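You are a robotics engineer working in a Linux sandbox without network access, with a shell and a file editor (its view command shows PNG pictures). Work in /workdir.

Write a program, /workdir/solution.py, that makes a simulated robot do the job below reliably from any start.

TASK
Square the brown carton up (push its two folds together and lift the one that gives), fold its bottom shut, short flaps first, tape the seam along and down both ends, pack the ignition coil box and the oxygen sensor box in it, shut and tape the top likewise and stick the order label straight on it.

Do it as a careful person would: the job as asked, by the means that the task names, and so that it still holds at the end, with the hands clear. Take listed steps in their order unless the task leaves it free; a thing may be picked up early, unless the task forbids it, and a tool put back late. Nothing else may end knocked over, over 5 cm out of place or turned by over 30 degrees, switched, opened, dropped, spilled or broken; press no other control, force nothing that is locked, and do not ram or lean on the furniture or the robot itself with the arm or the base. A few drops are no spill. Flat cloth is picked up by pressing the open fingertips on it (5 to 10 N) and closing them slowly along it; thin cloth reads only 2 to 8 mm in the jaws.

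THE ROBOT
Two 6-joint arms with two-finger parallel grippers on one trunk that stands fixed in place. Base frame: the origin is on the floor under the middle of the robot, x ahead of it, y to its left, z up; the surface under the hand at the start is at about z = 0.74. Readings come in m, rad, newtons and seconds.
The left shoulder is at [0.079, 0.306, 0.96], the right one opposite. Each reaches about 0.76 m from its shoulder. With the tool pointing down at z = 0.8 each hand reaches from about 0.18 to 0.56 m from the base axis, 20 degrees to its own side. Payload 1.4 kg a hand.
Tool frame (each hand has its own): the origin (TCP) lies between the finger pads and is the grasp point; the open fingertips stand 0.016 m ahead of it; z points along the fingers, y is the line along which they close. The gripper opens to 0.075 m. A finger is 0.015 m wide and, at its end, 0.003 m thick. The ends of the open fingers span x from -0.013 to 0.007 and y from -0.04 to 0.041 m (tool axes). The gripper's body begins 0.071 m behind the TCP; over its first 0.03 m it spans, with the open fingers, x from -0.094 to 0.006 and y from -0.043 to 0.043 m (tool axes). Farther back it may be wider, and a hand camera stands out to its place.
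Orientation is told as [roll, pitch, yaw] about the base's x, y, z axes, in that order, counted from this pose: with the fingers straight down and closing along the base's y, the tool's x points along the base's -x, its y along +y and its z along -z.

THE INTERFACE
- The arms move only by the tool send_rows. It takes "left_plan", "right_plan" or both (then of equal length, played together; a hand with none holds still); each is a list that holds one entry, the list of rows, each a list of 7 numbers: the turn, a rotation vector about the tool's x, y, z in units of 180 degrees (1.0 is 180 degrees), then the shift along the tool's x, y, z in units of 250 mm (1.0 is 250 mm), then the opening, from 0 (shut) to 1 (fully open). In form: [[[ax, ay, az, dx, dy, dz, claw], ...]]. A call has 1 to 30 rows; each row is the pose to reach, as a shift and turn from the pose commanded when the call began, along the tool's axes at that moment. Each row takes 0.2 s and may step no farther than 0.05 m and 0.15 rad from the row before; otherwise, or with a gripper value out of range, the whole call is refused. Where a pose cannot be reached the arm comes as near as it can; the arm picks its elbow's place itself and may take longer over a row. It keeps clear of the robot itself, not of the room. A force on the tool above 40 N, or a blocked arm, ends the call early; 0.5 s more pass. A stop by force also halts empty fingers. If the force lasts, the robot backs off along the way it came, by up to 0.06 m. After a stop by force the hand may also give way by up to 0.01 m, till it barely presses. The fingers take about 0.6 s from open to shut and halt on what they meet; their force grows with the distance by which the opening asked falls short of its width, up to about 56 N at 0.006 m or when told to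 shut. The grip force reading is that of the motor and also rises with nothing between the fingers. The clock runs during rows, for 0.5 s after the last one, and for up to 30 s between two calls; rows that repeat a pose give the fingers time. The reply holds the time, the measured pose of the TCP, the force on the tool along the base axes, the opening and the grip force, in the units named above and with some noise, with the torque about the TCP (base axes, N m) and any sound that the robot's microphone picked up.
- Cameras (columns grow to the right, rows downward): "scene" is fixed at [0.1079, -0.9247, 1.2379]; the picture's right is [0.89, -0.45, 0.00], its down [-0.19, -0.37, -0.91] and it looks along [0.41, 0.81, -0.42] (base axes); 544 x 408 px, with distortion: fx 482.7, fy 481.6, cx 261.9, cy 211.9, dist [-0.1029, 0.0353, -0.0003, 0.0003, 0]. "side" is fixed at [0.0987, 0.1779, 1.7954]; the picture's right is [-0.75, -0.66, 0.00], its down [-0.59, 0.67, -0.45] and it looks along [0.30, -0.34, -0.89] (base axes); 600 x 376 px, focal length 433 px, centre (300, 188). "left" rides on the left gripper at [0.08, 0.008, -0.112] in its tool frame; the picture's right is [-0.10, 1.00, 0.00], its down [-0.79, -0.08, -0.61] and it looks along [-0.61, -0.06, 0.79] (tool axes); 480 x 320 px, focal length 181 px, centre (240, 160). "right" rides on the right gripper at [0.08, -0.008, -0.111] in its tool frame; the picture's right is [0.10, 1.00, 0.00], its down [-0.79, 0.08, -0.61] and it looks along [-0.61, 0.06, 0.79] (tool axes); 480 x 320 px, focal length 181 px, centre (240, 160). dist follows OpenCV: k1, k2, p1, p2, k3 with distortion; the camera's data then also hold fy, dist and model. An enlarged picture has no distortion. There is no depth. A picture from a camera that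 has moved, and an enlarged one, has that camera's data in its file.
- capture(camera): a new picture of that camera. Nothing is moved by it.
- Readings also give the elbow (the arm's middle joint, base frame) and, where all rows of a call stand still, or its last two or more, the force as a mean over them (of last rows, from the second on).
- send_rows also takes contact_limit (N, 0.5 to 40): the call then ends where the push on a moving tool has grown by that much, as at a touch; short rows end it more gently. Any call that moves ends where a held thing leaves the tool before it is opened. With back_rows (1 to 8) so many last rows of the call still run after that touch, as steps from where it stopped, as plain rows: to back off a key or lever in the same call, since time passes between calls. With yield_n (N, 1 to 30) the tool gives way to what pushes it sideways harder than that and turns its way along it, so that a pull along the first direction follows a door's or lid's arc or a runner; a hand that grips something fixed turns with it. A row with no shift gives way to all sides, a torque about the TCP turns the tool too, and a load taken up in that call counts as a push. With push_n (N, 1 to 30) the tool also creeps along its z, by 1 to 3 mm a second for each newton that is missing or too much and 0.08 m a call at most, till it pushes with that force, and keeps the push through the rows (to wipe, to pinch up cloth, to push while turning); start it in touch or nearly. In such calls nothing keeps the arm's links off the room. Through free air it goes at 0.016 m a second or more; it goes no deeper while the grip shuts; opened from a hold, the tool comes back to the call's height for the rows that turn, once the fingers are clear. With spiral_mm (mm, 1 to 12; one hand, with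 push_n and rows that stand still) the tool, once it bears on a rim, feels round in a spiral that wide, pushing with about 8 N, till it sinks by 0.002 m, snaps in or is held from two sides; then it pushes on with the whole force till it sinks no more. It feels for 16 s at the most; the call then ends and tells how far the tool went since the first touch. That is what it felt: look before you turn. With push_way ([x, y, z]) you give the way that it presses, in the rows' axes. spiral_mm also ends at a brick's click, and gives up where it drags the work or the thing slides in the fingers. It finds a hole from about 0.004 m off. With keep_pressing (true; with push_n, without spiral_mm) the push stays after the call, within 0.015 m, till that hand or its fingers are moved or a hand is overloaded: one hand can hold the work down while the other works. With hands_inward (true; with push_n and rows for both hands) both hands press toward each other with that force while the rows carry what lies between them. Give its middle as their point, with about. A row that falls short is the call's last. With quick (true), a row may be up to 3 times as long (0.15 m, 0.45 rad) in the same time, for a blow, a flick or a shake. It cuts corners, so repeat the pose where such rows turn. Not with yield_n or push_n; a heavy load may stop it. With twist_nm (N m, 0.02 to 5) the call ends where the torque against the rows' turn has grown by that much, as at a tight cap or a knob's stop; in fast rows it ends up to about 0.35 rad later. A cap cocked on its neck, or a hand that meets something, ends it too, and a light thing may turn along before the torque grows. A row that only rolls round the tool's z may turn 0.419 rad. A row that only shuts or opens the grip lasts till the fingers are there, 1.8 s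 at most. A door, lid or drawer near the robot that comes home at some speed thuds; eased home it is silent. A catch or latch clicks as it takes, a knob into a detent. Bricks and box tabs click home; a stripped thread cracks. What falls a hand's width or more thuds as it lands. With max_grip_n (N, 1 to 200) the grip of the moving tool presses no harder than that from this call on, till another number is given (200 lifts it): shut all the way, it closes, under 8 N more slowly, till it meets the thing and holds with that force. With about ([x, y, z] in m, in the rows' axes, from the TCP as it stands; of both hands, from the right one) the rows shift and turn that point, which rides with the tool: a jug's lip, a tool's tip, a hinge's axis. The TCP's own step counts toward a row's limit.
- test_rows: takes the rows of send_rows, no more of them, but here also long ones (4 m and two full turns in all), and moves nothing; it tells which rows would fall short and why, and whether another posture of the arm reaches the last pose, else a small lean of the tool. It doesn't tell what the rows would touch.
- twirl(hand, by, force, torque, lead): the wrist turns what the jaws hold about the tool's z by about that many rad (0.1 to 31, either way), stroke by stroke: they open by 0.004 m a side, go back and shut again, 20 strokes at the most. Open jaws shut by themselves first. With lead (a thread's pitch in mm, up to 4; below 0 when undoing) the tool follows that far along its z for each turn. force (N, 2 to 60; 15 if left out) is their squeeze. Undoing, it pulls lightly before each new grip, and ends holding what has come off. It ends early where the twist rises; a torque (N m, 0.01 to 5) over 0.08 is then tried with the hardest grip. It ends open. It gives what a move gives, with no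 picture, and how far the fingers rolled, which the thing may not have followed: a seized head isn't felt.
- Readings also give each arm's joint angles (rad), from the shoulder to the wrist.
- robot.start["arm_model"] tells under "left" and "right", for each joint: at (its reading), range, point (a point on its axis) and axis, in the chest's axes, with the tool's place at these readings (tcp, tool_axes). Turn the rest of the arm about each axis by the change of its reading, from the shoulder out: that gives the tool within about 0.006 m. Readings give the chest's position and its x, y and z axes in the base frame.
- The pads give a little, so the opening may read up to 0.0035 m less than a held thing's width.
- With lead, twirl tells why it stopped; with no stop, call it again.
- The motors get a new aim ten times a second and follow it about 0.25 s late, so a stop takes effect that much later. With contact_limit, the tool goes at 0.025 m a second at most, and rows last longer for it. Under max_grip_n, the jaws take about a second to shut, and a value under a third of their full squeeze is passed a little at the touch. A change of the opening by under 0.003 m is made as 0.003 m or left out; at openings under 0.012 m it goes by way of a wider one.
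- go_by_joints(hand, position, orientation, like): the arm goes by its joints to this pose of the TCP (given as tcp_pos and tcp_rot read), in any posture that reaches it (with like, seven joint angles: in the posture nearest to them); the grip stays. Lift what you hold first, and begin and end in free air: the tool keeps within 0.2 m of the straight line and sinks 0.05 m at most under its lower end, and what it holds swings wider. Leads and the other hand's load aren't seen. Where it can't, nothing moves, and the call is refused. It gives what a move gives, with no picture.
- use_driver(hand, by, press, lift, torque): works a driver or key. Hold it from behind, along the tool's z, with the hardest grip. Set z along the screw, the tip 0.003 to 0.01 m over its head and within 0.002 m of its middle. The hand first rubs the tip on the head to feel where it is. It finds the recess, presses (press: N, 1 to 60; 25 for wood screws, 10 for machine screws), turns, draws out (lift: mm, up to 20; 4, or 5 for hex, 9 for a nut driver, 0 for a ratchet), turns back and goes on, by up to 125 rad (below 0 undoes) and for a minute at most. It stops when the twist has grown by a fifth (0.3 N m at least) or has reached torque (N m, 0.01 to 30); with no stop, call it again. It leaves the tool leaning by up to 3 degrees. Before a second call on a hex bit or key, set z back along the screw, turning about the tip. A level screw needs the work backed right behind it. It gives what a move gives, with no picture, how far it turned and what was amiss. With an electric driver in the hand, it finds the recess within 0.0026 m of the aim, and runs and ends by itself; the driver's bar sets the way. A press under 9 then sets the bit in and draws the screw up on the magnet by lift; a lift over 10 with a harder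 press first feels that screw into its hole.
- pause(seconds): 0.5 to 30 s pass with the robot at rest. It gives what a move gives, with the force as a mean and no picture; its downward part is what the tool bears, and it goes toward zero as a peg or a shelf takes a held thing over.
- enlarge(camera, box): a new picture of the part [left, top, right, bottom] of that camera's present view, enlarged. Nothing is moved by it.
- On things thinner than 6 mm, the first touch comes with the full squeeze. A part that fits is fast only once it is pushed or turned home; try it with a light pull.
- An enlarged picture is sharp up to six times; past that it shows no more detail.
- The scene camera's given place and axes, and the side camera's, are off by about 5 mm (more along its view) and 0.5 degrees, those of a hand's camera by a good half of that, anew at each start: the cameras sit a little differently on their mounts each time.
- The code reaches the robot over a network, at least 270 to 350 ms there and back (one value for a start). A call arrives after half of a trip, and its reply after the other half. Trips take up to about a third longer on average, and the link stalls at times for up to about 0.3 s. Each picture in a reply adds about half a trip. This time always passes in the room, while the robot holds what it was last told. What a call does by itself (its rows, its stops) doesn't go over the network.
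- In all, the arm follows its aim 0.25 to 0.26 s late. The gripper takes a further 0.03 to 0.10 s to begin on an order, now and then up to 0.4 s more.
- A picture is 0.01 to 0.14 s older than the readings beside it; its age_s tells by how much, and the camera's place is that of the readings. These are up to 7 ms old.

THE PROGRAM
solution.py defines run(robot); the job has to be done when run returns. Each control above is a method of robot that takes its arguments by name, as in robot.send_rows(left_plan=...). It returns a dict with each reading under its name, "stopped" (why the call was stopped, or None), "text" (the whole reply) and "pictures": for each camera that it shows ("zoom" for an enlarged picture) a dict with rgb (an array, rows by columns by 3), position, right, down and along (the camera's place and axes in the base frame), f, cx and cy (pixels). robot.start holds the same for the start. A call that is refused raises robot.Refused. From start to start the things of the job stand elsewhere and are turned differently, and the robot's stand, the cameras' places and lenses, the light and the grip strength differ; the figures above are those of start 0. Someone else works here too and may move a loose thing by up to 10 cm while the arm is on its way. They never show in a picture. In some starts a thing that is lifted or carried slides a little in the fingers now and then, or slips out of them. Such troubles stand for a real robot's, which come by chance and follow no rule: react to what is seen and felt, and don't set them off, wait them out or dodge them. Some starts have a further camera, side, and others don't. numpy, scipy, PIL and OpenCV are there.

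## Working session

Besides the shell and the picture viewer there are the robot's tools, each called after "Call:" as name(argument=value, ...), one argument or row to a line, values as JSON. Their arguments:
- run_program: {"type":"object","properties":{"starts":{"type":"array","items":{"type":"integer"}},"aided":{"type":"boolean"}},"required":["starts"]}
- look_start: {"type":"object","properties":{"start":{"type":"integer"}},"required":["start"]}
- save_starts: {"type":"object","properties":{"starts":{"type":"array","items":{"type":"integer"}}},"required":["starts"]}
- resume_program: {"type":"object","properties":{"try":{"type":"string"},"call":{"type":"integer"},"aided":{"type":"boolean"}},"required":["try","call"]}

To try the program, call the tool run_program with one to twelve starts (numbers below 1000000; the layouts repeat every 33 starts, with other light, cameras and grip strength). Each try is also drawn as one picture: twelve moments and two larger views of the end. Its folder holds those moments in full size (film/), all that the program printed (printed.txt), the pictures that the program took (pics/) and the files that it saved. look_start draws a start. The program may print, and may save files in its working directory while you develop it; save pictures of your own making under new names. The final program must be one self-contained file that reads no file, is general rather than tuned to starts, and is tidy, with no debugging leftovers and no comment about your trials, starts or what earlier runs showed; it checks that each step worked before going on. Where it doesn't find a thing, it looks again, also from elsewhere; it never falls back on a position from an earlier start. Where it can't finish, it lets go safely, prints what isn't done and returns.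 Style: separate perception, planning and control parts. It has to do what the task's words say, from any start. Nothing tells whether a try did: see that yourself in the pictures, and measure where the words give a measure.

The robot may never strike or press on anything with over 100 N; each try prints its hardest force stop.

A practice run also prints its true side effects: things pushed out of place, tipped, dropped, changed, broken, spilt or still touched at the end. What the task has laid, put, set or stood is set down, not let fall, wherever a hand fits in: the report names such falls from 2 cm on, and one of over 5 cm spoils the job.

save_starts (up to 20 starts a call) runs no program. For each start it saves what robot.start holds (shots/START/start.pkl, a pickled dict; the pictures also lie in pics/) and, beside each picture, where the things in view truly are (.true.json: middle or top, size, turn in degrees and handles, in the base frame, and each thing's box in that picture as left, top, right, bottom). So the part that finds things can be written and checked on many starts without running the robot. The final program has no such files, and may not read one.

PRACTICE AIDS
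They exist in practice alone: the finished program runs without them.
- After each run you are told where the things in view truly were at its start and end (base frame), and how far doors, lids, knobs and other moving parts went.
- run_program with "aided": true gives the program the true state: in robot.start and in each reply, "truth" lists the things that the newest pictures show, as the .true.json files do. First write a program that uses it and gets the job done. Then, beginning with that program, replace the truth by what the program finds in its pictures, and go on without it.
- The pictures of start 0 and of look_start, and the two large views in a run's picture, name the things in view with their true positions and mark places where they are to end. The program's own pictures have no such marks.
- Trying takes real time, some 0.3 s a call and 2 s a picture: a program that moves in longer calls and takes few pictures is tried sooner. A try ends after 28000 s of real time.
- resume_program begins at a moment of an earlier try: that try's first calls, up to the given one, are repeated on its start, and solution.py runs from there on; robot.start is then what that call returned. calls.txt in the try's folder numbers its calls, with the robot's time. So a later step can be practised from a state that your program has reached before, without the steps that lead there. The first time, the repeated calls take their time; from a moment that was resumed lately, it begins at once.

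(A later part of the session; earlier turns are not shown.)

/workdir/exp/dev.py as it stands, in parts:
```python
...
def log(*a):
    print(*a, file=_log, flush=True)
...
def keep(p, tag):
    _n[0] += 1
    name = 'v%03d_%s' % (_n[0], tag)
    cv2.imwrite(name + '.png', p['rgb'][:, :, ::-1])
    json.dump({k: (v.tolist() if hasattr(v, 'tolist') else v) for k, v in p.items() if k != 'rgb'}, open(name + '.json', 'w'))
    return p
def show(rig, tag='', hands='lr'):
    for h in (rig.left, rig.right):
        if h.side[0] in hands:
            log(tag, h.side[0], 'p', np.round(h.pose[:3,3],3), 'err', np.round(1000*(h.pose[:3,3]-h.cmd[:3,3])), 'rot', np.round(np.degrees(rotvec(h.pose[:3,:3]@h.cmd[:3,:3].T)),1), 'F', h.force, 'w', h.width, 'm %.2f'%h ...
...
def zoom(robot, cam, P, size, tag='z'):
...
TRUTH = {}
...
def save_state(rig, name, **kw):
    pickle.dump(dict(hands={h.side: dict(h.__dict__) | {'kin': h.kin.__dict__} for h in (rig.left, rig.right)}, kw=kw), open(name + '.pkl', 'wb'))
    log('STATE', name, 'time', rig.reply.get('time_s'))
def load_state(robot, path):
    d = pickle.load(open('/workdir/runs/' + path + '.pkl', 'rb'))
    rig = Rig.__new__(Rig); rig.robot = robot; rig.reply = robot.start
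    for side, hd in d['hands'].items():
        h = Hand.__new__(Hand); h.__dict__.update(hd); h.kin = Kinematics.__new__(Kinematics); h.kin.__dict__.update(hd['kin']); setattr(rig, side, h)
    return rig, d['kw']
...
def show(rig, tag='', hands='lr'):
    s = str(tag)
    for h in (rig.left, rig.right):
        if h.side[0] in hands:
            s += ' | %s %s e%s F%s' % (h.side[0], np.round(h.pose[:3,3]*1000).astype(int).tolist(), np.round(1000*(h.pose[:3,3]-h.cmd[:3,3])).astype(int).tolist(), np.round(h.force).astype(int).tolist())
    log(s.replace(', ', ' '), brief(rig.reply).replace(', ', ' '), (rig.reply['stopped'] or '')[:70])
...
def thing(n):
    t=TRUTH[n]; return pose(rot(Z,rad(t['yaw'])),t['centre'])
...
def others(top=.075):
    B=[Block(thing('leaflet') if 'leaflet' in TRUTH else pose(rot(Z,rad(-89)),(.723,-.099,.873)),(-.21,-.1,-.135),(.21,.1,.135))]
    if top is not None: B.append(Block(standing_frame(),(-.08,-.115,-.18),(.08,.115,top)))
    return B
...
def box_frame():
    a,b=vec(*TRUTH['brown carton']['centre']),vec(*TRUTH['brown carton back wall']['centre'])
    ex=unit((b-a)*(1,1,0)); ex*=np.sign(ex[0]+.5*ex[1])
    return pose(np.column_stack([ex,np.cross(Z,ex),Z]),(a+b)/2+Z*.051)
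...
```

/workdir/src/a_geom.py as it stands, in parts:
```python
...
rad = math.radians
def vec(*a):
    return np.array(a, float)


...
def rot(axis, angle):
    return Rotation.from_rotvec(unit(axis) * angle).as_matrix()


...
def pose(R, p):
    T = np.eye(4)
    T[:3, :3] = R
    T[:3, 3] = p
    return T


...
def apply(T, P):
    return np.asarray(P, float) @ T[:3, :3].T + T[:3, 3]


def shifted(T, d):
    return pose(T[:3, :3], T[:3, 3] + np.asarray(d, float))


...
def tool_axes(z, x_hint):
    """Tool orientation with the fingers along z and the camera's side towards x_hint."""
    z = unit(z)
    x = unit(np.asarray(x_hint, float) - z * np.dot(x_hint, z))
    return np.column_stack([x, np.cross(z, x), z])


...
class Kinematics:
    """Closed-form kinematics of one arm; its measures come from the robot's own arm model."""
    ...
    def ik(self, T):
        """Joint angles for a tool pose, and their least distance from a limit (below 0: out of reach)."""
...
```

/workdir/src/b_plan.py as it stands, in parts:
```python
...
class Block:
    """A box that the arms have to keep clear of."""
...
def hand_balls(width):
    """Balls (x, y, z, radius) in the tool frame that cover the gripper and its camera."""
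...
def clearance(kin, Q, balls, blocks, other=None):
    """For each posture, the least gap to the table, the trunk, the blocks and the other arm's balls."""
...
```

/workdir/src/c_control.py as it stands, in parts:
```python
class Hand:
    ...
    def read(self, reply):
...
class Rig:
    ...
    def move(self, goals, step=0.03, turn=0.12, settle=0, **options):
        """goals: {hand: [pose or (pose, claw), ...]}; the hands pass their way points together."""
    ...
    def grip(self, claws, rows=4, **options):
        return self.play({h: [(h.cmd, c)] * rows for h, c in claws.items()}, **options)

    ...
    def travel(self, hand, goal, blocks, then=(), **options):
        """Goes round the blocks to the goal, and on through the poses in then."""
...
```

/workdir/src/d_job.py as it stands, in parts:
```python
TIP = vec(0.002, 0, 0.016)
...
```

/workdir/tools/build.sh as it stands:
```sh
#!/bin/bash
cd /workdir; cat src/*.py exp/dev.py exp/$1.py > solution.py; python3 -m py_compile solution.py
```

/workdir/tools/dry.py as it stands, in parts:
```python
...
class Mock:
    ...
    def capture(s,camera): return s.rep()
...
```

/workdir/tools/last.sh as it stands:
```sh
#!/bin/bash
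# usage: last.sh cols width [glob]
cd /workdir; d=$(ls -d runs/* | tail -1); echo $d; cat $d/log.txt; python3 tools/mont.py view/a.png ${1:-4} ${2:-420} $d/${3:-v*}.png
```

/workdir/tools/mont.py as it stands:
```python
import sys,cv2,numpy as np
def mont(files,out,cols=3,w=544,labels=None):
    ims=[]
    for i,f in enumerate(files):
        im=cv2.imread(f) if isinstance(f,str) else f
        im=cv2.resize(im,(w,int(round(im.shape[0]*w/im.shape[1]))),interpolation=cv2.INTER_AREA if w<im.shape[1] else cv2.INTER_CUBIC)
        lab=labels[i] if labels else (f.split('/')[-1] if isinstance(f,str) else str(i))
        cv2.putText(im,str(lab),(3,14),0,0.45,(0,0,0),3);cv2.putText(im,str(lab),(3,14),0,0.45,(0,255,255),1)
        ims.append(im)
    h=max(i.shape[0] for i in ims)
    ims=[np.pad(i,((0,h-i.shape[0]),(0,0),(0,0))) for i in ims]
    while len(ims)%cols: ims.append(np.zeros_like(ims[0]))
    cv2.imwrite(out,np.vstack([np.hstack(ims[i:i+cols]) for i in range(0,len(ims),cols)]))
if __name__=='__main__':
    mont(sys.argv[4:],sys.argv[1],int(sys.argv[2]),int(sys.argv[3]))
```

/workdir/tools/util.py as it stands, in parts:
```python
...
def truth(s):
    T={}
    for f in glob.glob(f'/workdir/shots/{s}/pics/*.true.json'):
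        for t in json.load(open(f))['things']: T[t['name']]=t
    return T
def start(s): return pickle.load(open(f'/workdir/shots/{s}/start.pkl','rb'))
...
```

View /workdir/view/layouts.png

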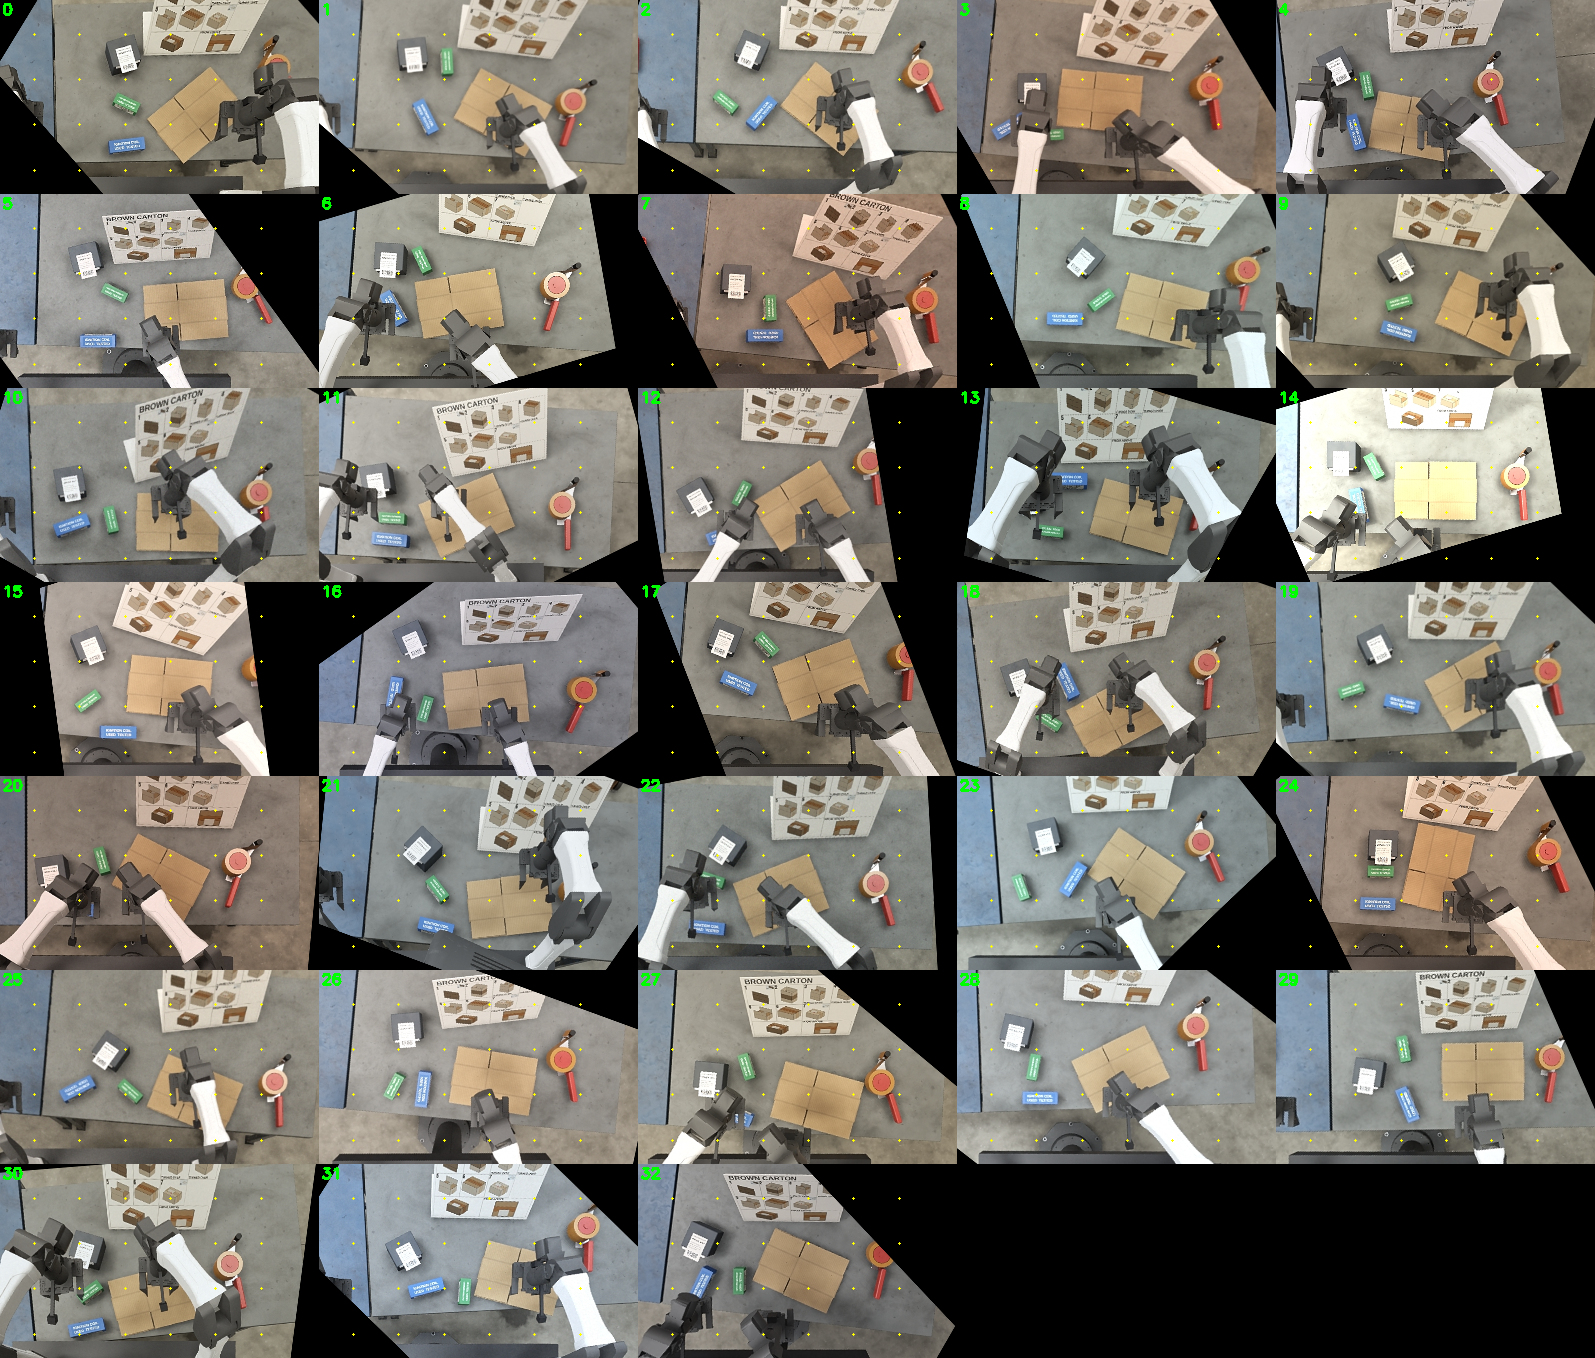

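```bash
cd /workdir && python3 - <<'E'
import sys; sys.path.insert(0,'tools')
from util import *
T=truth(13)
for k,v in T.items(): print(k,{a:b for a,b in v.items() if a not in('name','box')})
E
cat > exp/e22.py <<'E'
def run(robot):
    global robot_; robot_=robot
    rig,kw=load_state(robot,'048_start13/turned'); L,R=rig.left,rig.right
    zoom(robot,'side',(.40,.24,.8),0.25); zoom(robot,'scene',(.40,.24,.8),0.25)
    log(TRUTH.get('order label'))
E
tools/build.sh e22
```

```text
brown carton {'centre': [0.407, -0.147, 0.742], 'size': [0.21, 0.101, 0.004], 'yaw': -106.0, 'tilt': 0, 'foot_top_z': [0.74, 0.743]}
ignition coil box {'centre': [0.535, 0.071, 0.762], 'size': [0.15, 0.052, 0.045], 'yaw': -91.0, 'tilt': 0, 'foot_top_z': [0.74, 0.785]}
brown carton inside {'top': [0.364, -0.134, 0.818], 'size': [0.198, 0.138], 'yaw': -106.0}
oxygen sensor box {'centre': [0.316, 0.153, 0.76], 'size': [0.11, 0.045, 0.04], 'yaw': 83.0, 'tilt': 0, 'foot_top_z': [0.74, 0.78]}
order label {'centre': [0.425, 0.237, 0.815], 'size': [0.064, 0.1, 0.0], 'yaw': -83.0, 'tilt': 0, 'foot_top_z': [0.814, 0.816]}
brown carton front bottom flap {'centre': [0.322, -0.122, 0.742], 'handles': [[0.303, -0.081, 0.742]], 'moves': 'turns', 'axis': [0.28, 0.96, 0.0], 'pivot': [0.358, -0.133, 0.742], 'now': 0.0, 'shut_open': [90.0, 0.0]}
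brown carton left bottom flap {'centre': [0.334, -0.094, 0.748], 'handles': [[0.299, -0.109, 0.749]], 'moves': 'turns', 'axis': [-0.28, -0.96, 0.03], 'pivot': [0.371, -0.105, 0.748], 'now': 0.0, 'shut_open': [90.0, 0.0]}
brown carton left wall {'centre': [0.416, -0.118, 0.748], 'moves': 'turns', 'axis': [-0.96, 0.28, 0.0], 'pivot': [0.395, -0.19, 0.749], 'now': 2.0, 'shut_open': [90.0, 0.0]}
brown carton back wall {'centre': [0.365, -0.291, 0.751], 'moves': 'turns', 'axis': [-0.96, 0.28, 0.0], 'pivot': [0.336, -0.392, 0.749], 'now': 178.0, 'shut_open': [90.0, 0.0]}
brown carton back bottom flap {'centre': [0.28, -0.266, 0.751], 'handles': [[0.242, -0.29, 0.751]], 'moves': 'turns', 'axis': [-0.28, -0.96, 0.0], 'pivot': [0.317, -0.277, 0.751], 'now': 0.0, 'shut_open': [90.0, 0.0]}
brown carton front top flap {'centre': [0.492, -0.172, 0.742], 'handles': [[0.521, -0.18, 0.742]], 'moves': 'turns', 'axis': [-0.28, -0.96, 0.0], 'pivot': [0.456, -0.161, 0.742], 'now': 0.0, 'shut_open': [90.0, 0.0]}
brown carton left top flap {'centre': [0.497, -0.142, 0.748], 'handles': [[0.526, -0.15, 0.748]], 'moves': 'turns', 'axis': [0.28, 0.96, -0.03], 'pivot': [0.46, -0.131, 0.748], 'now': 0.0, 'shut_open': [90.0, 0.0]}
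brown carton back top flap {'centre': [0.45, -0.316, 0.751], 'handles': [[0.479, -0.324, 0.751]], 'moves': 'turns', 'axis': [0.28, 0.96, 0.0], 'pivot': [0.414, -0.305, 0.751], 'now': 0.0, 'shut_open': [90.0, 0.0]}
label feeder {'centre': [0.458, 0.241, 0.777], 'size': [0.12, 0.118, 0.075], 'yaw': -83.0, 'tilt': 0, 'foot_top_z': [0.74, 0.815]}
red tape gun {'centre': [0.473, -0.476, 0.769], 'size': [0.307, 0.125, 0.058], 'yaw': -15.0, 'tilt': 0, 'foot_top_z': [0.74, 0.798], 'handles': [[0.378, -0.469, 0.769]]}
leaflet {'centre': [0.723, -0.099, 0.873], 'size': [0.42, 0.193, 0.265], 'yaw': -89.0, 'tilt': 0, 'foot_top_z': [0.74, 1.005]}
```

Call:
resume_program(
  try="048_start13",
  call=125,
  aided=true,
)

```text
start 13: the program ran to its end; ended at 427 s after 4 calls; force stops 0; side effects: none; picture: runs/050_start13/film.png
truly, at the start (base frame, m): brown carton middle [0.407, -0.147, 0.742], turned -106.0 degrees; ignition coil box middle [0.535, 0.071, 0.762], turned -91.0 degrees; brown carton inside top [0.364, -0.134, 0.818], turned -106.0 degrees; oxygen sensor box middle [0.316, 0.153, 0.76], turned 83.0 degrees; order label middle [0.425, 0.237, 0.815], turned -83.0 degrees; brown carton front bottom flap middle [0.322, -0.122, 0.742], turned to 0.0 degrees (shut 90.0, open 0.0); brown carton left bottom flap middle [0.334, -0.094, 0.748], turned to 0.0 degrees (shut 90.0, open 0.0); brown carton left wall middle [0.416, -0.118, 0.748], turned to 2.0 degrees (shut 90.0, open 0.0); brown carton back wall middle [0.365, -0.291, 0.751], turned to 178.0 degrees (shut 90.0, open 0.0); brown carton back bottom flap middle [0.28, -0.266, 0.751], turned to 0.0 degrees (shut 90.0, open 0.0); brown carton front top flap middle [0.492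, -0.172, 0.742], turned to 0.0 degrees (shut 90.0, open 0.0); brown carton left top flap middle [0.497, -0.142, 0.748], turned to 0.0 degrees (shut 90.0, open 0.0); brown carton back top flap middle [0.45, -0.316, 0.751], turned to 0.0 degrees (shut 90.0, open 0.0); label feeder middle [0.458, 0.241, 0.777], turned -83.0 degrees; red tape gun middle [0.473, -0.476, 0.769], turned -15.0 degrees; leaflet middle [0.723, -0.099, 0.873], turned -89.0 degrees
truly, at the end (base frame, m): brown carton middle [0.327, -0.146, 0.866], turned -84.0 degrees; ignition coil box middle [0.319, 0.307, 0.762], turned -92.0 degrees; brown carton inside top [0.404, -0.139, 0.911], turned -84.0 degrees; oxygen sensor box middle [0.316, 0.153, 0.76], turned 83.0 degrees; order label middle [0.425, 0.237, 0.815], turned -83.0 degrees; brown carton right wall middle [0.415, -0.245, 0.866], turned to 89.6 degrees (shut 90.0, open 0.0); brown carton left wall middle [0.393, -0.033, 0.866], turned to 89.6 degrees (shut 90.0, open 0.0); brown carton right bottom flap middle [0.411, -0.207, 0.913], turned to 89.9 degrees (shut 90.0, open 0.0); brown carton left bottom flap middle [0.397, -0.071, 0.913], turned to 89.9 degrees (shut 90.0, open 0.0); brown carton left top flap middle [0.394, -0.033, 0.782], turned to 1.0 degrees (shut 90.0, open 0.0); brown carton front bottom flap middle [0.365, -0.143, 0.917], turned to 90.2 degrees (shut 90.0, open 0.0); brown carton back bottom flap middle [0.442, -0.136, 0.917], turned to 90.2 degrees (shut 90.0, open 0.0); brown carton back wall middle [0.48, -0.132, 0.866], turned to 90.4 degrees (shut 90.0, open 0.0); brown carton back top flap middle [0.48, -0.132, 0.778], turned to 1.2 degrees (shut 90.0, open 0.0); brown carton front top flap middle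 [0.328, -0.146, 0.778], turned to 0.9 degrees (shut 90.0, open 0.0); label feeder middle [0.458, 0.241, 0.777], turned -83.0 degrees
truly, parts that move: brown carton front bottom flap turns from 90 (shut) to 0 (open) degrees: 0 at the start, 0 to 90.2 on the way, 90.2 at the end; brown carton left bottom flap turns from 90 (shut) to 0 (open) degrees: 0 at the start, 0 to 89.9 on the way, 89.9 at the end; brown carton left wall turns from 90 (shut) to 0 (open) degrees: 2 at the start, 2 to 89.6 on the way, 89.6 at the end; brown carton back wall turns from 90 (shut) to 0 (open) degrees: 178 at the start, 90.4 to 178 on the way, 90.4 at the end; brown carton back bottom flap turns from 90 (shut) to 0 (open) degrees: 0 at the start, 0 to 90.2 on the way, 90.2 at the end; brown carton front top flap turns from 90 (shut) to 0 (open) degrees: 0 at the start, 0 to 0.9 on the way, 0.9 at the end; brown carton left top flap turns from 90 (shut) to 0 (open) degrees: 0 at the start, 0 to 1 on the way, 1 at the end; brown carton back top flap turns from 90 (shut) to 0 (open) degrees: 0 at the start, 0 to 1.2 on the way, 1.2 at the end
```

```bash
cd /workdir && tools/last.sh 2 600
```

```text
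runs/050_start13
{'name': 'order label', 'centre': [0.425, 0.237, 0.815], 'size': [0.064, 0.1, 0.0], 'yaw': -83.0, 'tilt': 0, 'foot_top_z': [0.814, 0.816]}
```

View /workdir/view/a.png

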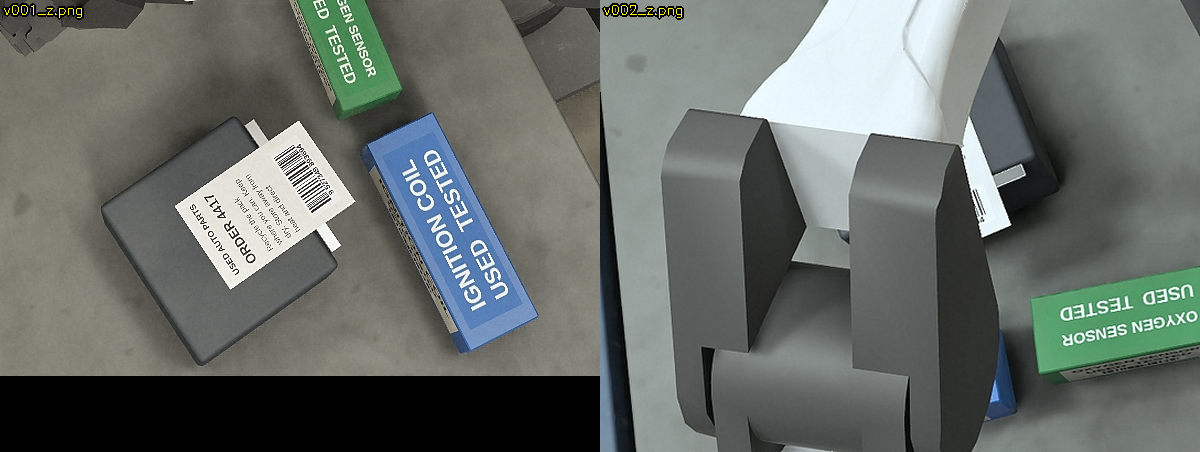

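```bash
cd /workdir && cat > exp/e22.py <<'E'
def lab():
    t=TRUTH.get('order label'); return t and (t['centre'],t['yaw'],t['tilt'],t['size'],t.get('foot_top_z'))
def run(robot):
    global robot_; robot_=robot
    rig,kw=load_state(robot,'048_start13/turned'); L,R=rig.left,rig.right
    zoom(robot,'side',(.40,.24,.8),0.25)
    F=thing('order label'); ey=F[:3,1]; ex=F[:3,0]; log(F)
    def at(d,z,p):
        o=tool_axes(ey*math.cos(rad(p))-Z*math.sin(rad(p)),ex)
        return pose(o,F[:3,3]-ey*d+Z*z-o@TIP)
    for p in (15,20,25,30,35): log(p,L.kin.ik(at(.04,0,p)),L.kin.ik(at(.07,0.02,p))[1])
    L.claw=.5
    B=others(.0)+[Block(thing('label feeder'),(-.06,-.06,-.04),(.06,.06,.04))]
    p=32
    rig.travel(L,at(.065,.05,p+5),B,[at(.06,.012,p)]); show(rig,'pre','l')
    r=robot.capture(camera='left'); keep(r['pictures']['left'],'l'); zoom(robot,'side',(.40,.24,.8),0.25)
    rig.move({L:[at(.038,.004,p)]},step=.008); show(rig,'in','l')
    r=robot.capture(camera='left'); keep(r['pictures']['left'],'l'); 
    rig.grip({L:0},rows=4,max_grip_n=200); show(rig,'grip','l'); log(L.width,L.squeeze)
    r=robot.capture(camera='left'); keep(r['pictures']['left'],'l'); zoom(robot,'side',(.40,.24,.8),0.25); log(lab())
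    rig.move({L:[at(.045,.02,p),at(.05,.05,p),at(.05,.1,p)]},step=.008); show(rig,'up','l')
    r=robot.capture(camera='left'); keep(r['pictures']['left'],'l'); zoom(robot,'side',(.40,.24,.88),0.25); log(lab())
    save_state(rig,'label')
E
tools/build.sh e22; python3 tools/dry.py 13 048_start13/turned; cat /tmp/dry/log.txt
```

```text
call ['125']
DRY FAIL RuntimeError('left hand cannot reach [0.3517 0.23   0.8355] (array([ 0.2876,  0.2234,  3.106 , -1.1606,  1.9154,  1.797 ]), -0.051637849659331714)')
  741 rig.travel(L,at(.065,.05,p+5),B,[at(.06,.012,p)]); show(rig,'pre','l')
  341 return self.move({hand: kept[1:] + [goal, *then]}, step=0.035, turn=0.13, **options)
  320 return self.play(plans, **options)
[[ 0.1219  0.9925  0.      0.425 ]
 [-0.9925  0.1219  0.      0.237 ]
 [ 0.      0.      1.      0.815 ]
 [ 0.      0.      0.      1.    ]]
15 (array([ 0.2915,  1.2113,  3.0035, -2.3594,  1.9696,  1.6839]), -0.8235042890762474) -1.057741872329437
20 (array([ 0.2792,  0.99  ,  3.0467, -2.0894,  1.9467,  1.7149]), -0.5534919279828248) -0.7080493476656524
25 (array([ 0.2644,  0.7284,  3.0624, -1.7536,  1.9195,  1.7412]), -0.21771518250765798) -0.20063034797069523
30 (array([ 0.248 ,  0.4709,  3.0475, -1.3931,  1.8895,  1.7624]), 0.006822145858293105) -0.10370221671552304
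35 (array([ 0.2304,  0.265 ,  3.0061, -1.0592,  1.8576,  1.7788]), 0.048245570746694) -0.04284401509879654
      route left [0.007 0.059] 0.021
   TEXT []
```

```bash
cd /workdir && cat tools/kin.py; cat > /tmp/ls.py <<'E'
import sys; sys.path.insert(0,'/workdir/tools')
from util import *
exec(open('/workdir/src/a_geom.py').read()); exec(open('/workdir/src/b_plan.py').read())
for s in range(33):
    st=start(s); T=truth(s)
    if 'order label' not in T: print(s,'-'); continue
    t=T['order label']; F=pose(rot(Z,rad(t['yaw'])),t['centre']); ex,ey=F[:3,0],F[:3,1]
    out='%2d (%.2f %.2f %4.0f) '%(s,*t['centre'][:2],t['yaw'])
    for side in('left','right'):
        k=Kinematics(st['arm_model'][side],vec(*st['chest position']))
        out+=' '+side[0]+':'
        for d in (-90,-60,-30,0,30,60,90):
            best=None
            for p in range(0,50,5):
                for c in (1,-1):
                    a=rot(Z,rad(d))@ey
                    o=tool_axes(a*math.cos(rad(p))-Z*math.sin(rad(p)),c*np.cross(a,Z))
                    P=F[:3,3]-ey*.04-ex*np.clip(-d/60,-1,1)*.022
                    ok=all(k.ik(pose(o,P+e-o@vec(.002,0,.016)))[1]>.04 for e in (0*Z,-a*.025,Z*.03))
                    if ok and best is None:
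                        q=k.ik(pose(o,P-o@vec(.002,0,.016)))[0]
                        if clearance(k,q,hand_balls(.02),[])[0]>0.0: best=p
            out+=' %2s'%('-' if best is None else best)
    print(out)
E
python3 /tmp/ls.py
```

```text
import sys; sys.path.insert(0,'/workdir/tools')
from util import *
exec(open('/workdir/src/a_geom.py').read())
np.set_printoptions(precision=3,suppress=True,linewidth=200)
_s=start(5); K={h:Kinematics(_s['arm_model'][h],np.array(_s['chest position'])) for h in('left','right')}
 0 (0.65 0.01  -74)  l:  0  0  0  0  -  -  - r:  -  -  0  0  0  0  -
 1 (0.68 0.14  -83)  l:  -  0  5  0  0  -  - r:  -  -  -  0  0  0  -
 2 (0.69 0.06 -113)  l:  -  0  0  0  0  0  - r:  -  -  -  0  0  0  0
 3 (0.51 0.23  -89)  l: 30  5 15 20  5 15  - r:  -  -  -  0  0  0  0
 4 (0.61 0.27  -64)  l:  0  5 15  5  5  -  - r:  -  -  -  0  0  0  -
 5 (0.62 0.16  -76)  l:  0  5 15  5  0  -  - r:  -  -  0  0  0  0  0
 6 (0.62 0.23  -94)  l:  -  0  5 15  5  5  - r:  -  -  -  -  0  0  0
 7 (0.53 0.13  -93)  l: 20  5 20 15  5 40  - r:  -  -  -  0  0  5  0
 8 (0.62 0.02 -131)  l:  -  -  0  5  5  0  - r:  -  -  -  -  0  0  0
 9 (0.61 0.01  -60)  l:  0 10  0  0  -  -  - r:  -  0  0  5  0  0  -
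10 (0.48 0.22  -80)  l: 10 10 25 20  5 35  - r:  -  -  -  0  0  0  0
11 (0.49 0.26  -81)  l: 20  5 20 20  5 25  - r:  -  -  -  0  0  0  0
12 (0.44 0.27  -61)  l:  5 20 35 10 10 45  - r:  -  -  -  0  0  0  0
13 (0.42 0.24  -83)  l: 15  5 25 25  5 25  - r:  -  -  - 20  5  5  0
14 (0.61 0.23  -90)  l:  -  0 10 15  5 30  - r:  -  -  -  0  0  0  0
15 (0.62 0.15  -68)  l:  0  5 10  0  -  -  - r:  -  -  0  0  0  0  -
16 (0.67 0.14  -66)  l:  0  0  5  0  -  -  - r:  -  -  0  0  0  0  -
17 (0.66 0.19 -111)  l:  -  -  0  5  5  0  - r:  -  -  -  -  0  0  0
18 (0.47 0.27  -71)  l: 10 10 25 15  5 35  - r:  -  -  -  0  0  0  0
19 (0.63 0.11  -65)  l:  0 10  5  0  -  -  - r:  -  -  0  0  0  0  -
20 (0.48 0.30  -81)  l: 25  5 20 25 10 15  - r:  -  -  -  0  0  0  0
21 (0.58 0.11 -135)  l:  -  -  0  5 15  5  5 r:  -  -  -  -  0  0  0
22 (0.60 0.17 -124)  l:  -  -  0 10 15  5 25 r:  -  -  -  -  0  0  0
23 (0.64 0.14  -76)  l:  0  0 10  0  0  -  - r:  -  -  0  0  0  0  0
24 (0.59 0.09  -92)  l:  -  0 10  5  0  -  - r:  -  -  -  0  0  0  0
25 (0.55 0.07 -126)  l:  -  -  0 15 10  0  - r:  -  -  -  -  0  5  5
26 (0.66 0.15  -85)  l:  -  0  5  0  0  -  - r:  -  -  -  0  0  0  0
27 (0.45 0.22  -96)  l: 30  5 20 30 10 10 45 r:  -  -  -  -  0  5  0
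28 (0.63 0.30 -103)  l:  -  -  0 10 10  0  - r:  -  -  -  -  -  -  -
29 (0.46 0.14  -99)  l: 20  5 20 20  5 20  - r:  -  -  -  5 10 10  0
30 (0.52 0.17 -106)  l:  -  5 10 25 10  5  - r:  -  -  -  0  0  5  0
31 (0.52 0.16  -62)  l:  5 20 15  5 35  -  - r:  -  -  0  0  0  0  -
32 (0.59 0.27 -114)  l:  -  -  0 10 15  5 15 r:  -  -  -  -  -  0  0
```

```bash
cd /workdir && cat > exp/e22.py <<'E'
def lab():
    t=TRUTH.get('order label'); return t and (t['centre'],t['yaw'],t['tilt'],t['size'],t.get('foot_top_z'))
def run(robot):
    global robot_; robot_=robot
    rig,kw=load_state(robot,'048_start13/turned'); L,R=rig.left,rig.right
    zoom(robot,'side',(.40,.24,.8),0.25)
    F=thing('order label'); ey=F[:3,1]; ex=F[:3,0]; log(F)
    a=rot(Z,rad(30))@ey
    def at(d,z,p,c=1):
        o=tool_axes(a*math.cos(rad(p))-Z*math.sin(rad(p)),c*np.cross(a,Z))
        return pose(o,F[:3,3]-ey*.039-a*d+Z*z-o@TIP)
    for p in (10,15,20,25,30,35): log(p,[(round(L.kin.ik(at(0,0,p,c))[1],2),round(L.kin.ik(at(.025,0.01,p,c))[1],2)) for c in (1,-1)])
    L.claw=.5
    B=others(.0)+[Block(thing('label feeder'),(-.06,-.06,-.04),(.06,.06,.04))]
    p=20
    rig.travel(L,at(.025,.06,p+5),B,[at(.022,.012,p)]); show(rig,'pre','l')
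    r=robot.capture(camera='left'); keep(r['pictures']['left'],'l'); zoom(robot,'side',(.40,.24,.8),0.25)
    rig.move({L:[at(0,.006,p)]},step=.008); show(rig,'in','l')
    r=robot.capture(camera='left'); keep(r['pictures']['left'],'l'); 
    rig.grip({L:0},rows=4,max_grip_n=200); show(rig,'grip','l'); log(L.width,L.squeeze)
    r=robot.capture(camera='left'); keep(r['pictures']['left'],'l'); zoom(robot,'side',(.40,.24,.8),0.25); log(lab())
    rig.move({L:[at(.005,.02,p),at(.01,.05,p),at(.01,.1,p)]},step=.008); show(rig,'up','l')
    r=robot.capture(camera='left'); keep(r['pictures']['left'],'l'); zoom(robot,'side',(.40,.24,.88),0.25); log(lab())
    save_state(rig,'label')
E
tools/build.sh e22; python3 tools/dry.py 13 048_start13/turned; cat /tmp/dry/log.txt
```

```text
call ['125']
DRY FAIL RuntimeError('left hand cannot reach [0.3535 0.2101 0.8818] (array([0.7802, 0.045 , 2.6859, 0.1105, 2.6833, 2.8093]), -0.7498548857613727)')
  742 rig.travel(L,at(.025,.06,p+5),B,[at(.022,.012,p)]); show(rig,'pre','l')
  334 way = route(hand.kin, hand.kin.ik(hand.cmd)[0], hand.kin.ik(hand.within_reach(goal))[0], room)
  262 raise RuntimeError('%s hand cannot reach %s %s' % (self.side, T[:3, 3], self.kin.ik(T)))
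[[ 0.1219  0.9925  0.      0.425 ]
 [-0.9925  0.1219  0.      0.237 ]
 [ 0.      0.      1.      0.815 ]
 [ 0.      0.      0.      1.    ]]
10 [(-0.23, -0.67), (0.19, 0.15)]
15 [(-0.39, -0.74), (0.26, 0.23)]
20 [(-0.47, -0.76), (0.35, 0.32)]
25 [(-0.52, -0.75), (0.44, 0.41)]
30 [(-0.54, -0.73), (0.52, 0.5)]
35 [(-0.54, -0.71), (0.61, 0.59)]
```

```bash
cd /workdir && sed -i 's/def at(d,z,p,c=1)/def at(d,z,p,c=-1)/' exp/e22.py; tools/build.sh e22; python3 tools/dry.py 13 048_start13/turned; tail -8 /tmp/dry/log.txt
```

```text
call ['125']
dry ok 12 calls 12 s
pre | l [358 208 832] e[0 0 0] F[0 0 0]  C=[0.327 -0.146 0.866] y-84 t90 bbf=90 btf=1 fbf=90 ftf=1 lbf=90 ltf=1 lw=90 rbf=90 
in | l [375 222 826] e[0 0 0] F[0 0 0]  C=[0.327 -0.146 0.866] y-84 t90 bbf=90 btf=1 fbf=90 ftf=1 lbf=90 ltf=1 lw=90 rbf=90 
grip | l [375 222 826] e[0 0 0] F[0 0 0]  C=[0.327 -0.146 0.866] y-84 t90 bbf=90 btf=1 fbf=90 ftf=1 lbf=90 ltf=1 lw=90 rbf=90 
0.0 0.1
([0.425, 0.237, 0.815], -83.0, 0, [0.064, 0.1, 0.0], [0.814, 0.816])
up | l [368 216 920] e[0 0 0] F[0 0 0]  C=[0.327 -0.146 0.866] y-84 t90 bbf=90 btf=1 fbf=90 ftf=1 lbf=90 ltf=1 lw=90 rbf=90 
([0.425, 0.237, 0.815], -83.0, 0, [0.064, 0.1, 0.0], [0.814, 0.816])
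STATE label time 12.0
```

Call:
resume_program(
  try="048_start13",
  call=125,
  aided=true,
)

```text
start 13: the program ran to its end; ended at 442 s after 13 calls; force stops 0; side effects: wj label is still touched; picture: runs/051_start13/film.png
truly, at the start (base frame, m): brown carton middle [0.407, -0.147, 0.742], turned -106.0 degrees; ignition coil box middle [0.535, 0.071, 0.762], turned -91.0 degrees; brown carton inside top [0.364, -0.134, 0.818], turned -106.0 degrees; oxygen sensor box middle [0.316, 0.153, 0.76], turned 83.0 degrees; order label middle [0.425, 0.237, 0.815], turned -83.0 degrees; brown carton front bottom flap middle [0.322, -0.122, 0.742], turned to 0.0 degrees (shut 90.0, open 0.0); brown carton left bottom flap middle [0.334, -0.094, 0.748], turned to 0.0 degrees (shut 90.0, open 0.0); brown carton left wall middle [0.416, -0.118, 0.748], turned to 2.0 degrees (shut 90.0, open 0.0); brown carton back wall middle [0.365, -0.291, 0.751], turned to 178.0 degrees (shut 90.0, open 0.0); brown carton back bottom flap middle [0.28, -0.266, 0.751], turned to 0.0 degrees (shut 90.0, open 0.0); brown carton front top flap middle [0.492, -0.172, 0.742], turned to 0.0 degrees (shut 90.0, open 0.0); brown carton left top flap middle [0.497, -0.142, 0.748], turned to 0.0 degrees (shut 90.0, open 0.0); brown carton back top flap middle [0.45, -0.316, 0.751], turned to 0.0 degrees (shut 90.0, open 0.0); label feeder middle [0.458, 0.241, 0.777], turned -83.0 degrees; red tape gun middle [0.473, -0.476, 0.769], turned -15.0 degrees; leaflet middle [0.723, -0.099, 0.873], turned -89.0 degrees
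truly, at the end (base frame, m): brown carton middle [0.327, -0.146, 0.866], turned -84.0 degrees; ignition coil box middle [0.319, 0.307, 0.762], turned -92.0 degrees; brown carton inside top [0.404, -0.139, 0.911], turned -84.0 degrees; oxygen sensor box middle [0.316, 0.153, 0.76], turned 83.0 degrees; order label middle [0.417, 0.233, 0.896], turned -81.0 degrees; brown carton right wall middle [0.415, -0.245, 0.866], turned to 89.6 degrees (shut 90.0, open 0.0); brown carton right bottom flap middle [0.411, -0.207, 0.913], turned to 89.9 degrees (shut 90.0, open 0.0); brown carton front bottom flap middle [0.365, -0.143, 0.917], turned to 90.2 degrees (shut 90.0, open 0.0); brown carton back bottom flap middle [0.442, -0.136, 0.917], turned to 90.2 degrees (shut 90.0, open 0.0); label feeder middle [0.458, 0.241, 0.777], turned -83.0 degrees; brown carton back wall middle [0.48, -0.132, 0.866], turned to 90.4 degrees (shut 90.0, open 0.0); brown carton front top flap middle [0.328, -0.146, 0.778], turned to 0.9 degrees (shut 90.0, open 0.0); brown carton left bottom flap middle [0.397, -0.071, 0.913], turned to 89.9 degrees (shut 90.0, open 0.0); brown carton back top flap middle [0.48, -0.132, 0.778], turned to 1.2 degrees (shut 90.0, open 0.0); brown carton left wall middle [0.393, -0.033, 0.866], turned to 89.6 degrees (shut 90.0, open 0.0); brown carton left top flap middle [0.394, -0.033, 0.782], turned to 1.0 degrees (shut 90.0, open 0.0)
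truly, parts that move: brown carton front bottom flap turns from 90 (shut) to 0 (open) degrees: 0 at the start, 0 to 90.2 on the way, 90.2 at the end; brown carton left bottom flap turns from 90 (shut) to 0 (open) degrees: 0 at the start, 0 to 89.9 on the way, 89.9 at the end; brown carton left wall turns from 90 (shut) to 0 (open) degrees: 2 at the start, 2 to 89.6 on the way, 89.6 at the end; brown carton back wall turns from 90 (shut) to 0 (open) degrees: 178 at the start, 90.4 to 178 on the way, 90.4 at the end; brown carton back bottom flap turns from 90 (shut) to 0 (open) degrees: 0 at the start, 0 to 90.2 on the way, 90.2 at the end; brown carton front top flap turns from 90 (shut) to 0 (open) degrees: 0 at the start, 0 to 0.9 on the way, 0.9 at the end; brown carton left top flap turns from 90 (shut) to 0 (open) degrees: 0 at the start, 0 to 1 on the way, 1 at the end; brown carton back top flap turns from 90 (shut) to 0 (open) degrees: 0 at the start, 0 to 1.2 on the way, 1.2 at the end
```

```bash
cd /workdir && tools/last.sh 3 480 | tail -12
```

```text
25 [(-0.52, -0.75), (0.44, 0.41)]
30 [(-0.54, -0.73), (0.52, 0.5)]
35 [(-0.54, -0.71), (0.61, 0.59)]
      route left [0.007 0.048] 0.021
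pre | l [359 207 834] e[1 -2 2] F[-1 -1 1]  C=[0.327 -0.146 0.866] y-84 t90 bbf=90 btf=1 fbf=90 ftf=1 lbf=90 ltf=1 lw=90 rbf=90 
in | l [375 222 830] e[-1 0 3] F[-1 0 1]  C=[0.327 -0.146 0.866] y-84 t90 bbf=90 btf=1 fbf=90 ftf=1 lbf=90 ltf=1 lw=90 rbf=90 
grip | l [373 220 828] e[-2 -1 2] F[-1 1 1]  C=[0.327 -0.146 0.866] y-84 t90 bbf=90 btf=1 fbf=90 ftf=1 lbf=90 ltf=1 lw=90 rbf=90 
0.0004 57.8
([0.427, 0.238, 0.825], -81.0, 9, [0.064, 0.1, 0.0], [0.815, 0.835])
up | l [367 217 915] e[-1 1 -6] F[0 -1 -1]  C=[0.327 -0.146 0.866] y-84 t90 bbf=90 btf=1 fbf=90 ftf=1 lbf=90 ltf=1 lw=90 rbf=90 
([0.417, 0.233, 0.896], -81.0, 28, [0.064, 0.1, 0.0], [0.871, 0.921])
STATE label time 440.9
```

View /workdir/view/a.png

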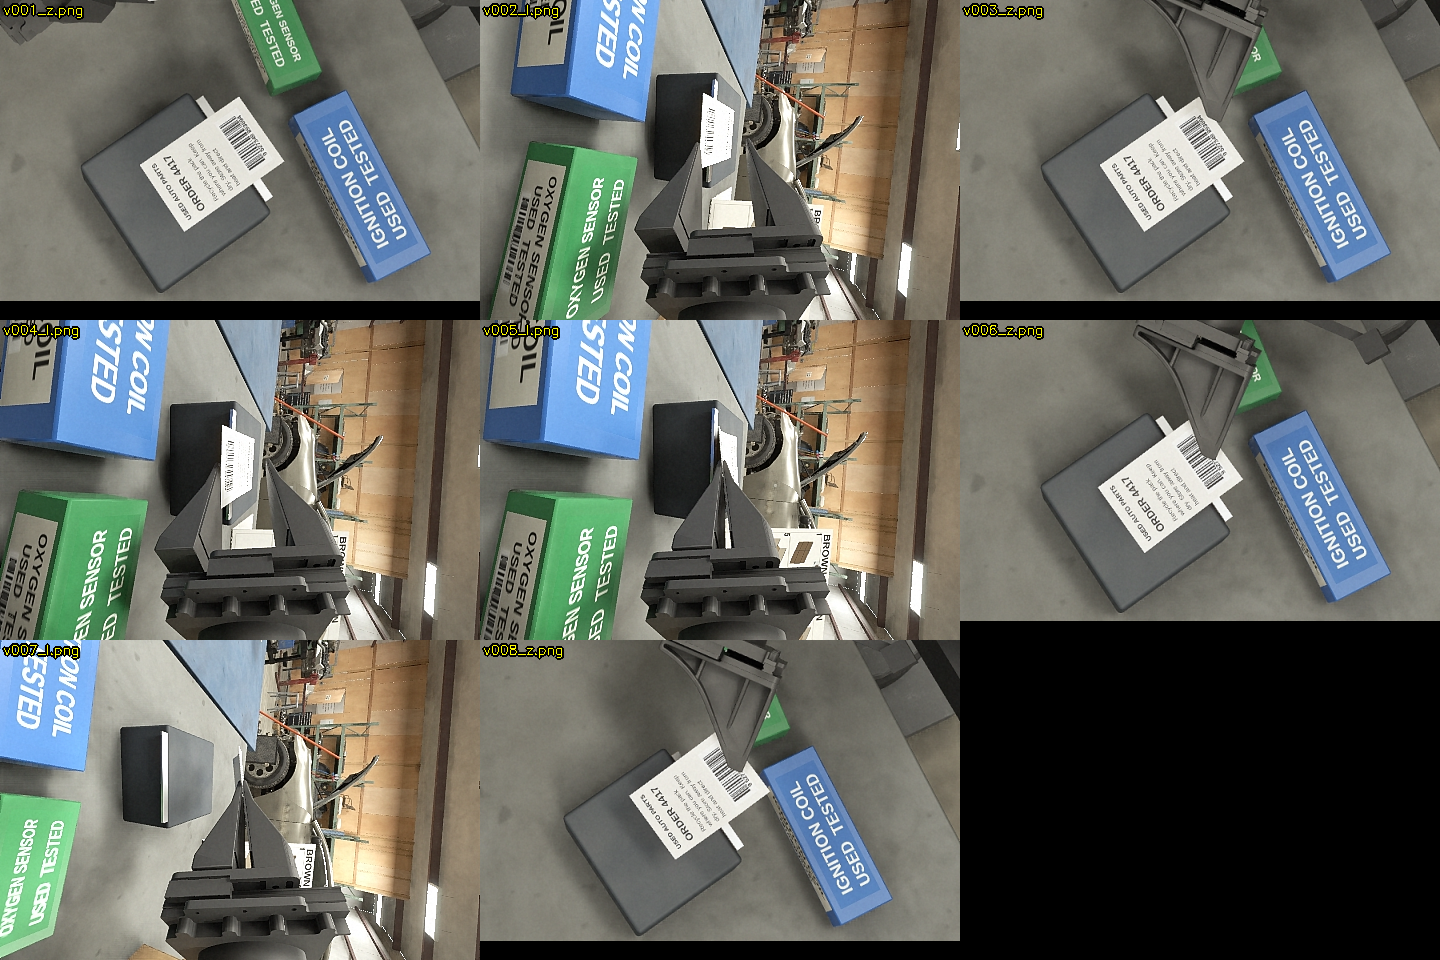

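```bash
cd /workdir && cat > exp/e23.py <<'E'
def lab():
    t=TRUTH.get('order label'); return t and (t['centre'],t['yaw'],t['tilt'],t.get('foot_top_z'))
def run(robot):
    global robot_; robot_=robot
    rig,kw=load_state(robot,'051_start13/label'); L,R=rig.left,rig.right
    look=lambda: (zoom(robot,'side',(.37,-.12,.92),0.25),log('   ',lab()))
    look(); W=box_frame(); ex,ey=W[:3,0],W[:3,1]; log(W[:3,3])
    a=rot(Z,rad(30))@-ey
    def at(d,z,p=20,c=-1):
        o=tool_axes(a*math.cos(rad(p))-Z*math.sin(rad(p)),c*np.cross(a,Z))
        return pose(o,apply(W,(-.042,.07,0))-a*d+Z*z-o@TIP)
    B=others(.0)+[Block(thing('label feeder'),(-.06,-.06,-.04),(.06,.06,.04))]
    rig.travel(L,at(0,.08),B); show(rig,'pre','l'); look()
    for z in (.045,.03,.018,.006):
        rig.move({L:[at(0,z)]},step=.008); show(rig,z,'l'); log('   ',lab())
    look(); keep(robot.capture(camera='left')['pictures']['left'],'l')
    rig.move({L:[(shifted(at(0,.006),Z*.007),.2)]},step=.002); show(rig,'open','l'); look(); keep(robot.capture(camera='left')['pictures']['left'],'l')
    rig.move({L:[at(.03,.018)]},step=.005); show(rig,'back','l'); look(); keep(robot.capture(camera='left')['pictures']['left'],'l')
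    rig.move({L:[at(.06,.06)]},step=.01); show(rig,'away','l'); look()
    save_state(rig,'laid')
E
tools/build.sh e23; python3 tools/dry.py 13 051_start13/label; tail -12 /tmp/dry/log.txt | cut -c1-100
```

```text
call ['136']
dry ok 17 calls 17 s
0.018 | l [345 -62 940] e[0 0 0] F[0 0 0]  C=[0.327 -0.146 0.866] y-84 t90 bbf=90 btf=1 fbf=90 ftf=1
    ([0.417, 0.233, 0.897], -81.0, 28, [0.872, 0.921])
0.006 | l [345 -62 928] e[0 0 0] F[0 0 0]  C=[0.327 -0.146 0.866] y-84 t90 bbf=90 btf=1 fbf=90 ftf=1
    ([0.417, 0.233, 0.897], -81.0, 28, [0.872, 0.921])
    ([0.417, 0.233, 0.897], -81.0, 28, [0.872, 0.921])
open | l [345 -62 935] e[0 0 0] F[0 0 0]  C=[0.327 -0.146 0.866] y-84 t90 bbf=90 btf=1 fbf=90 ftf=1 
    ([0.417, 0.233, 0.897], -81.0, 28, [0.872, 0.921])
back | l [328 -37 940] e[0 0 0] F[0 0 0]  C=[0.327 -0.146 0.866] y-84 t90 bbf=90 btf=1 fbf=90 ftf=1 
    ([0.417, 0.233, 0.897], -81.0, 28, [0.872, 0.921])
away | l [310 -13 982] e[0 0 0] F[0 0 0]  C=[0.327 -0.146 0.866] y-84 t90 bbf=90 btf=1 fbf=90 ftf=1 
    ([0.417, 0.233, 0.897], -81.0, 28, [0.872, 0.921])
STATE laid time 17.000000000000004
```

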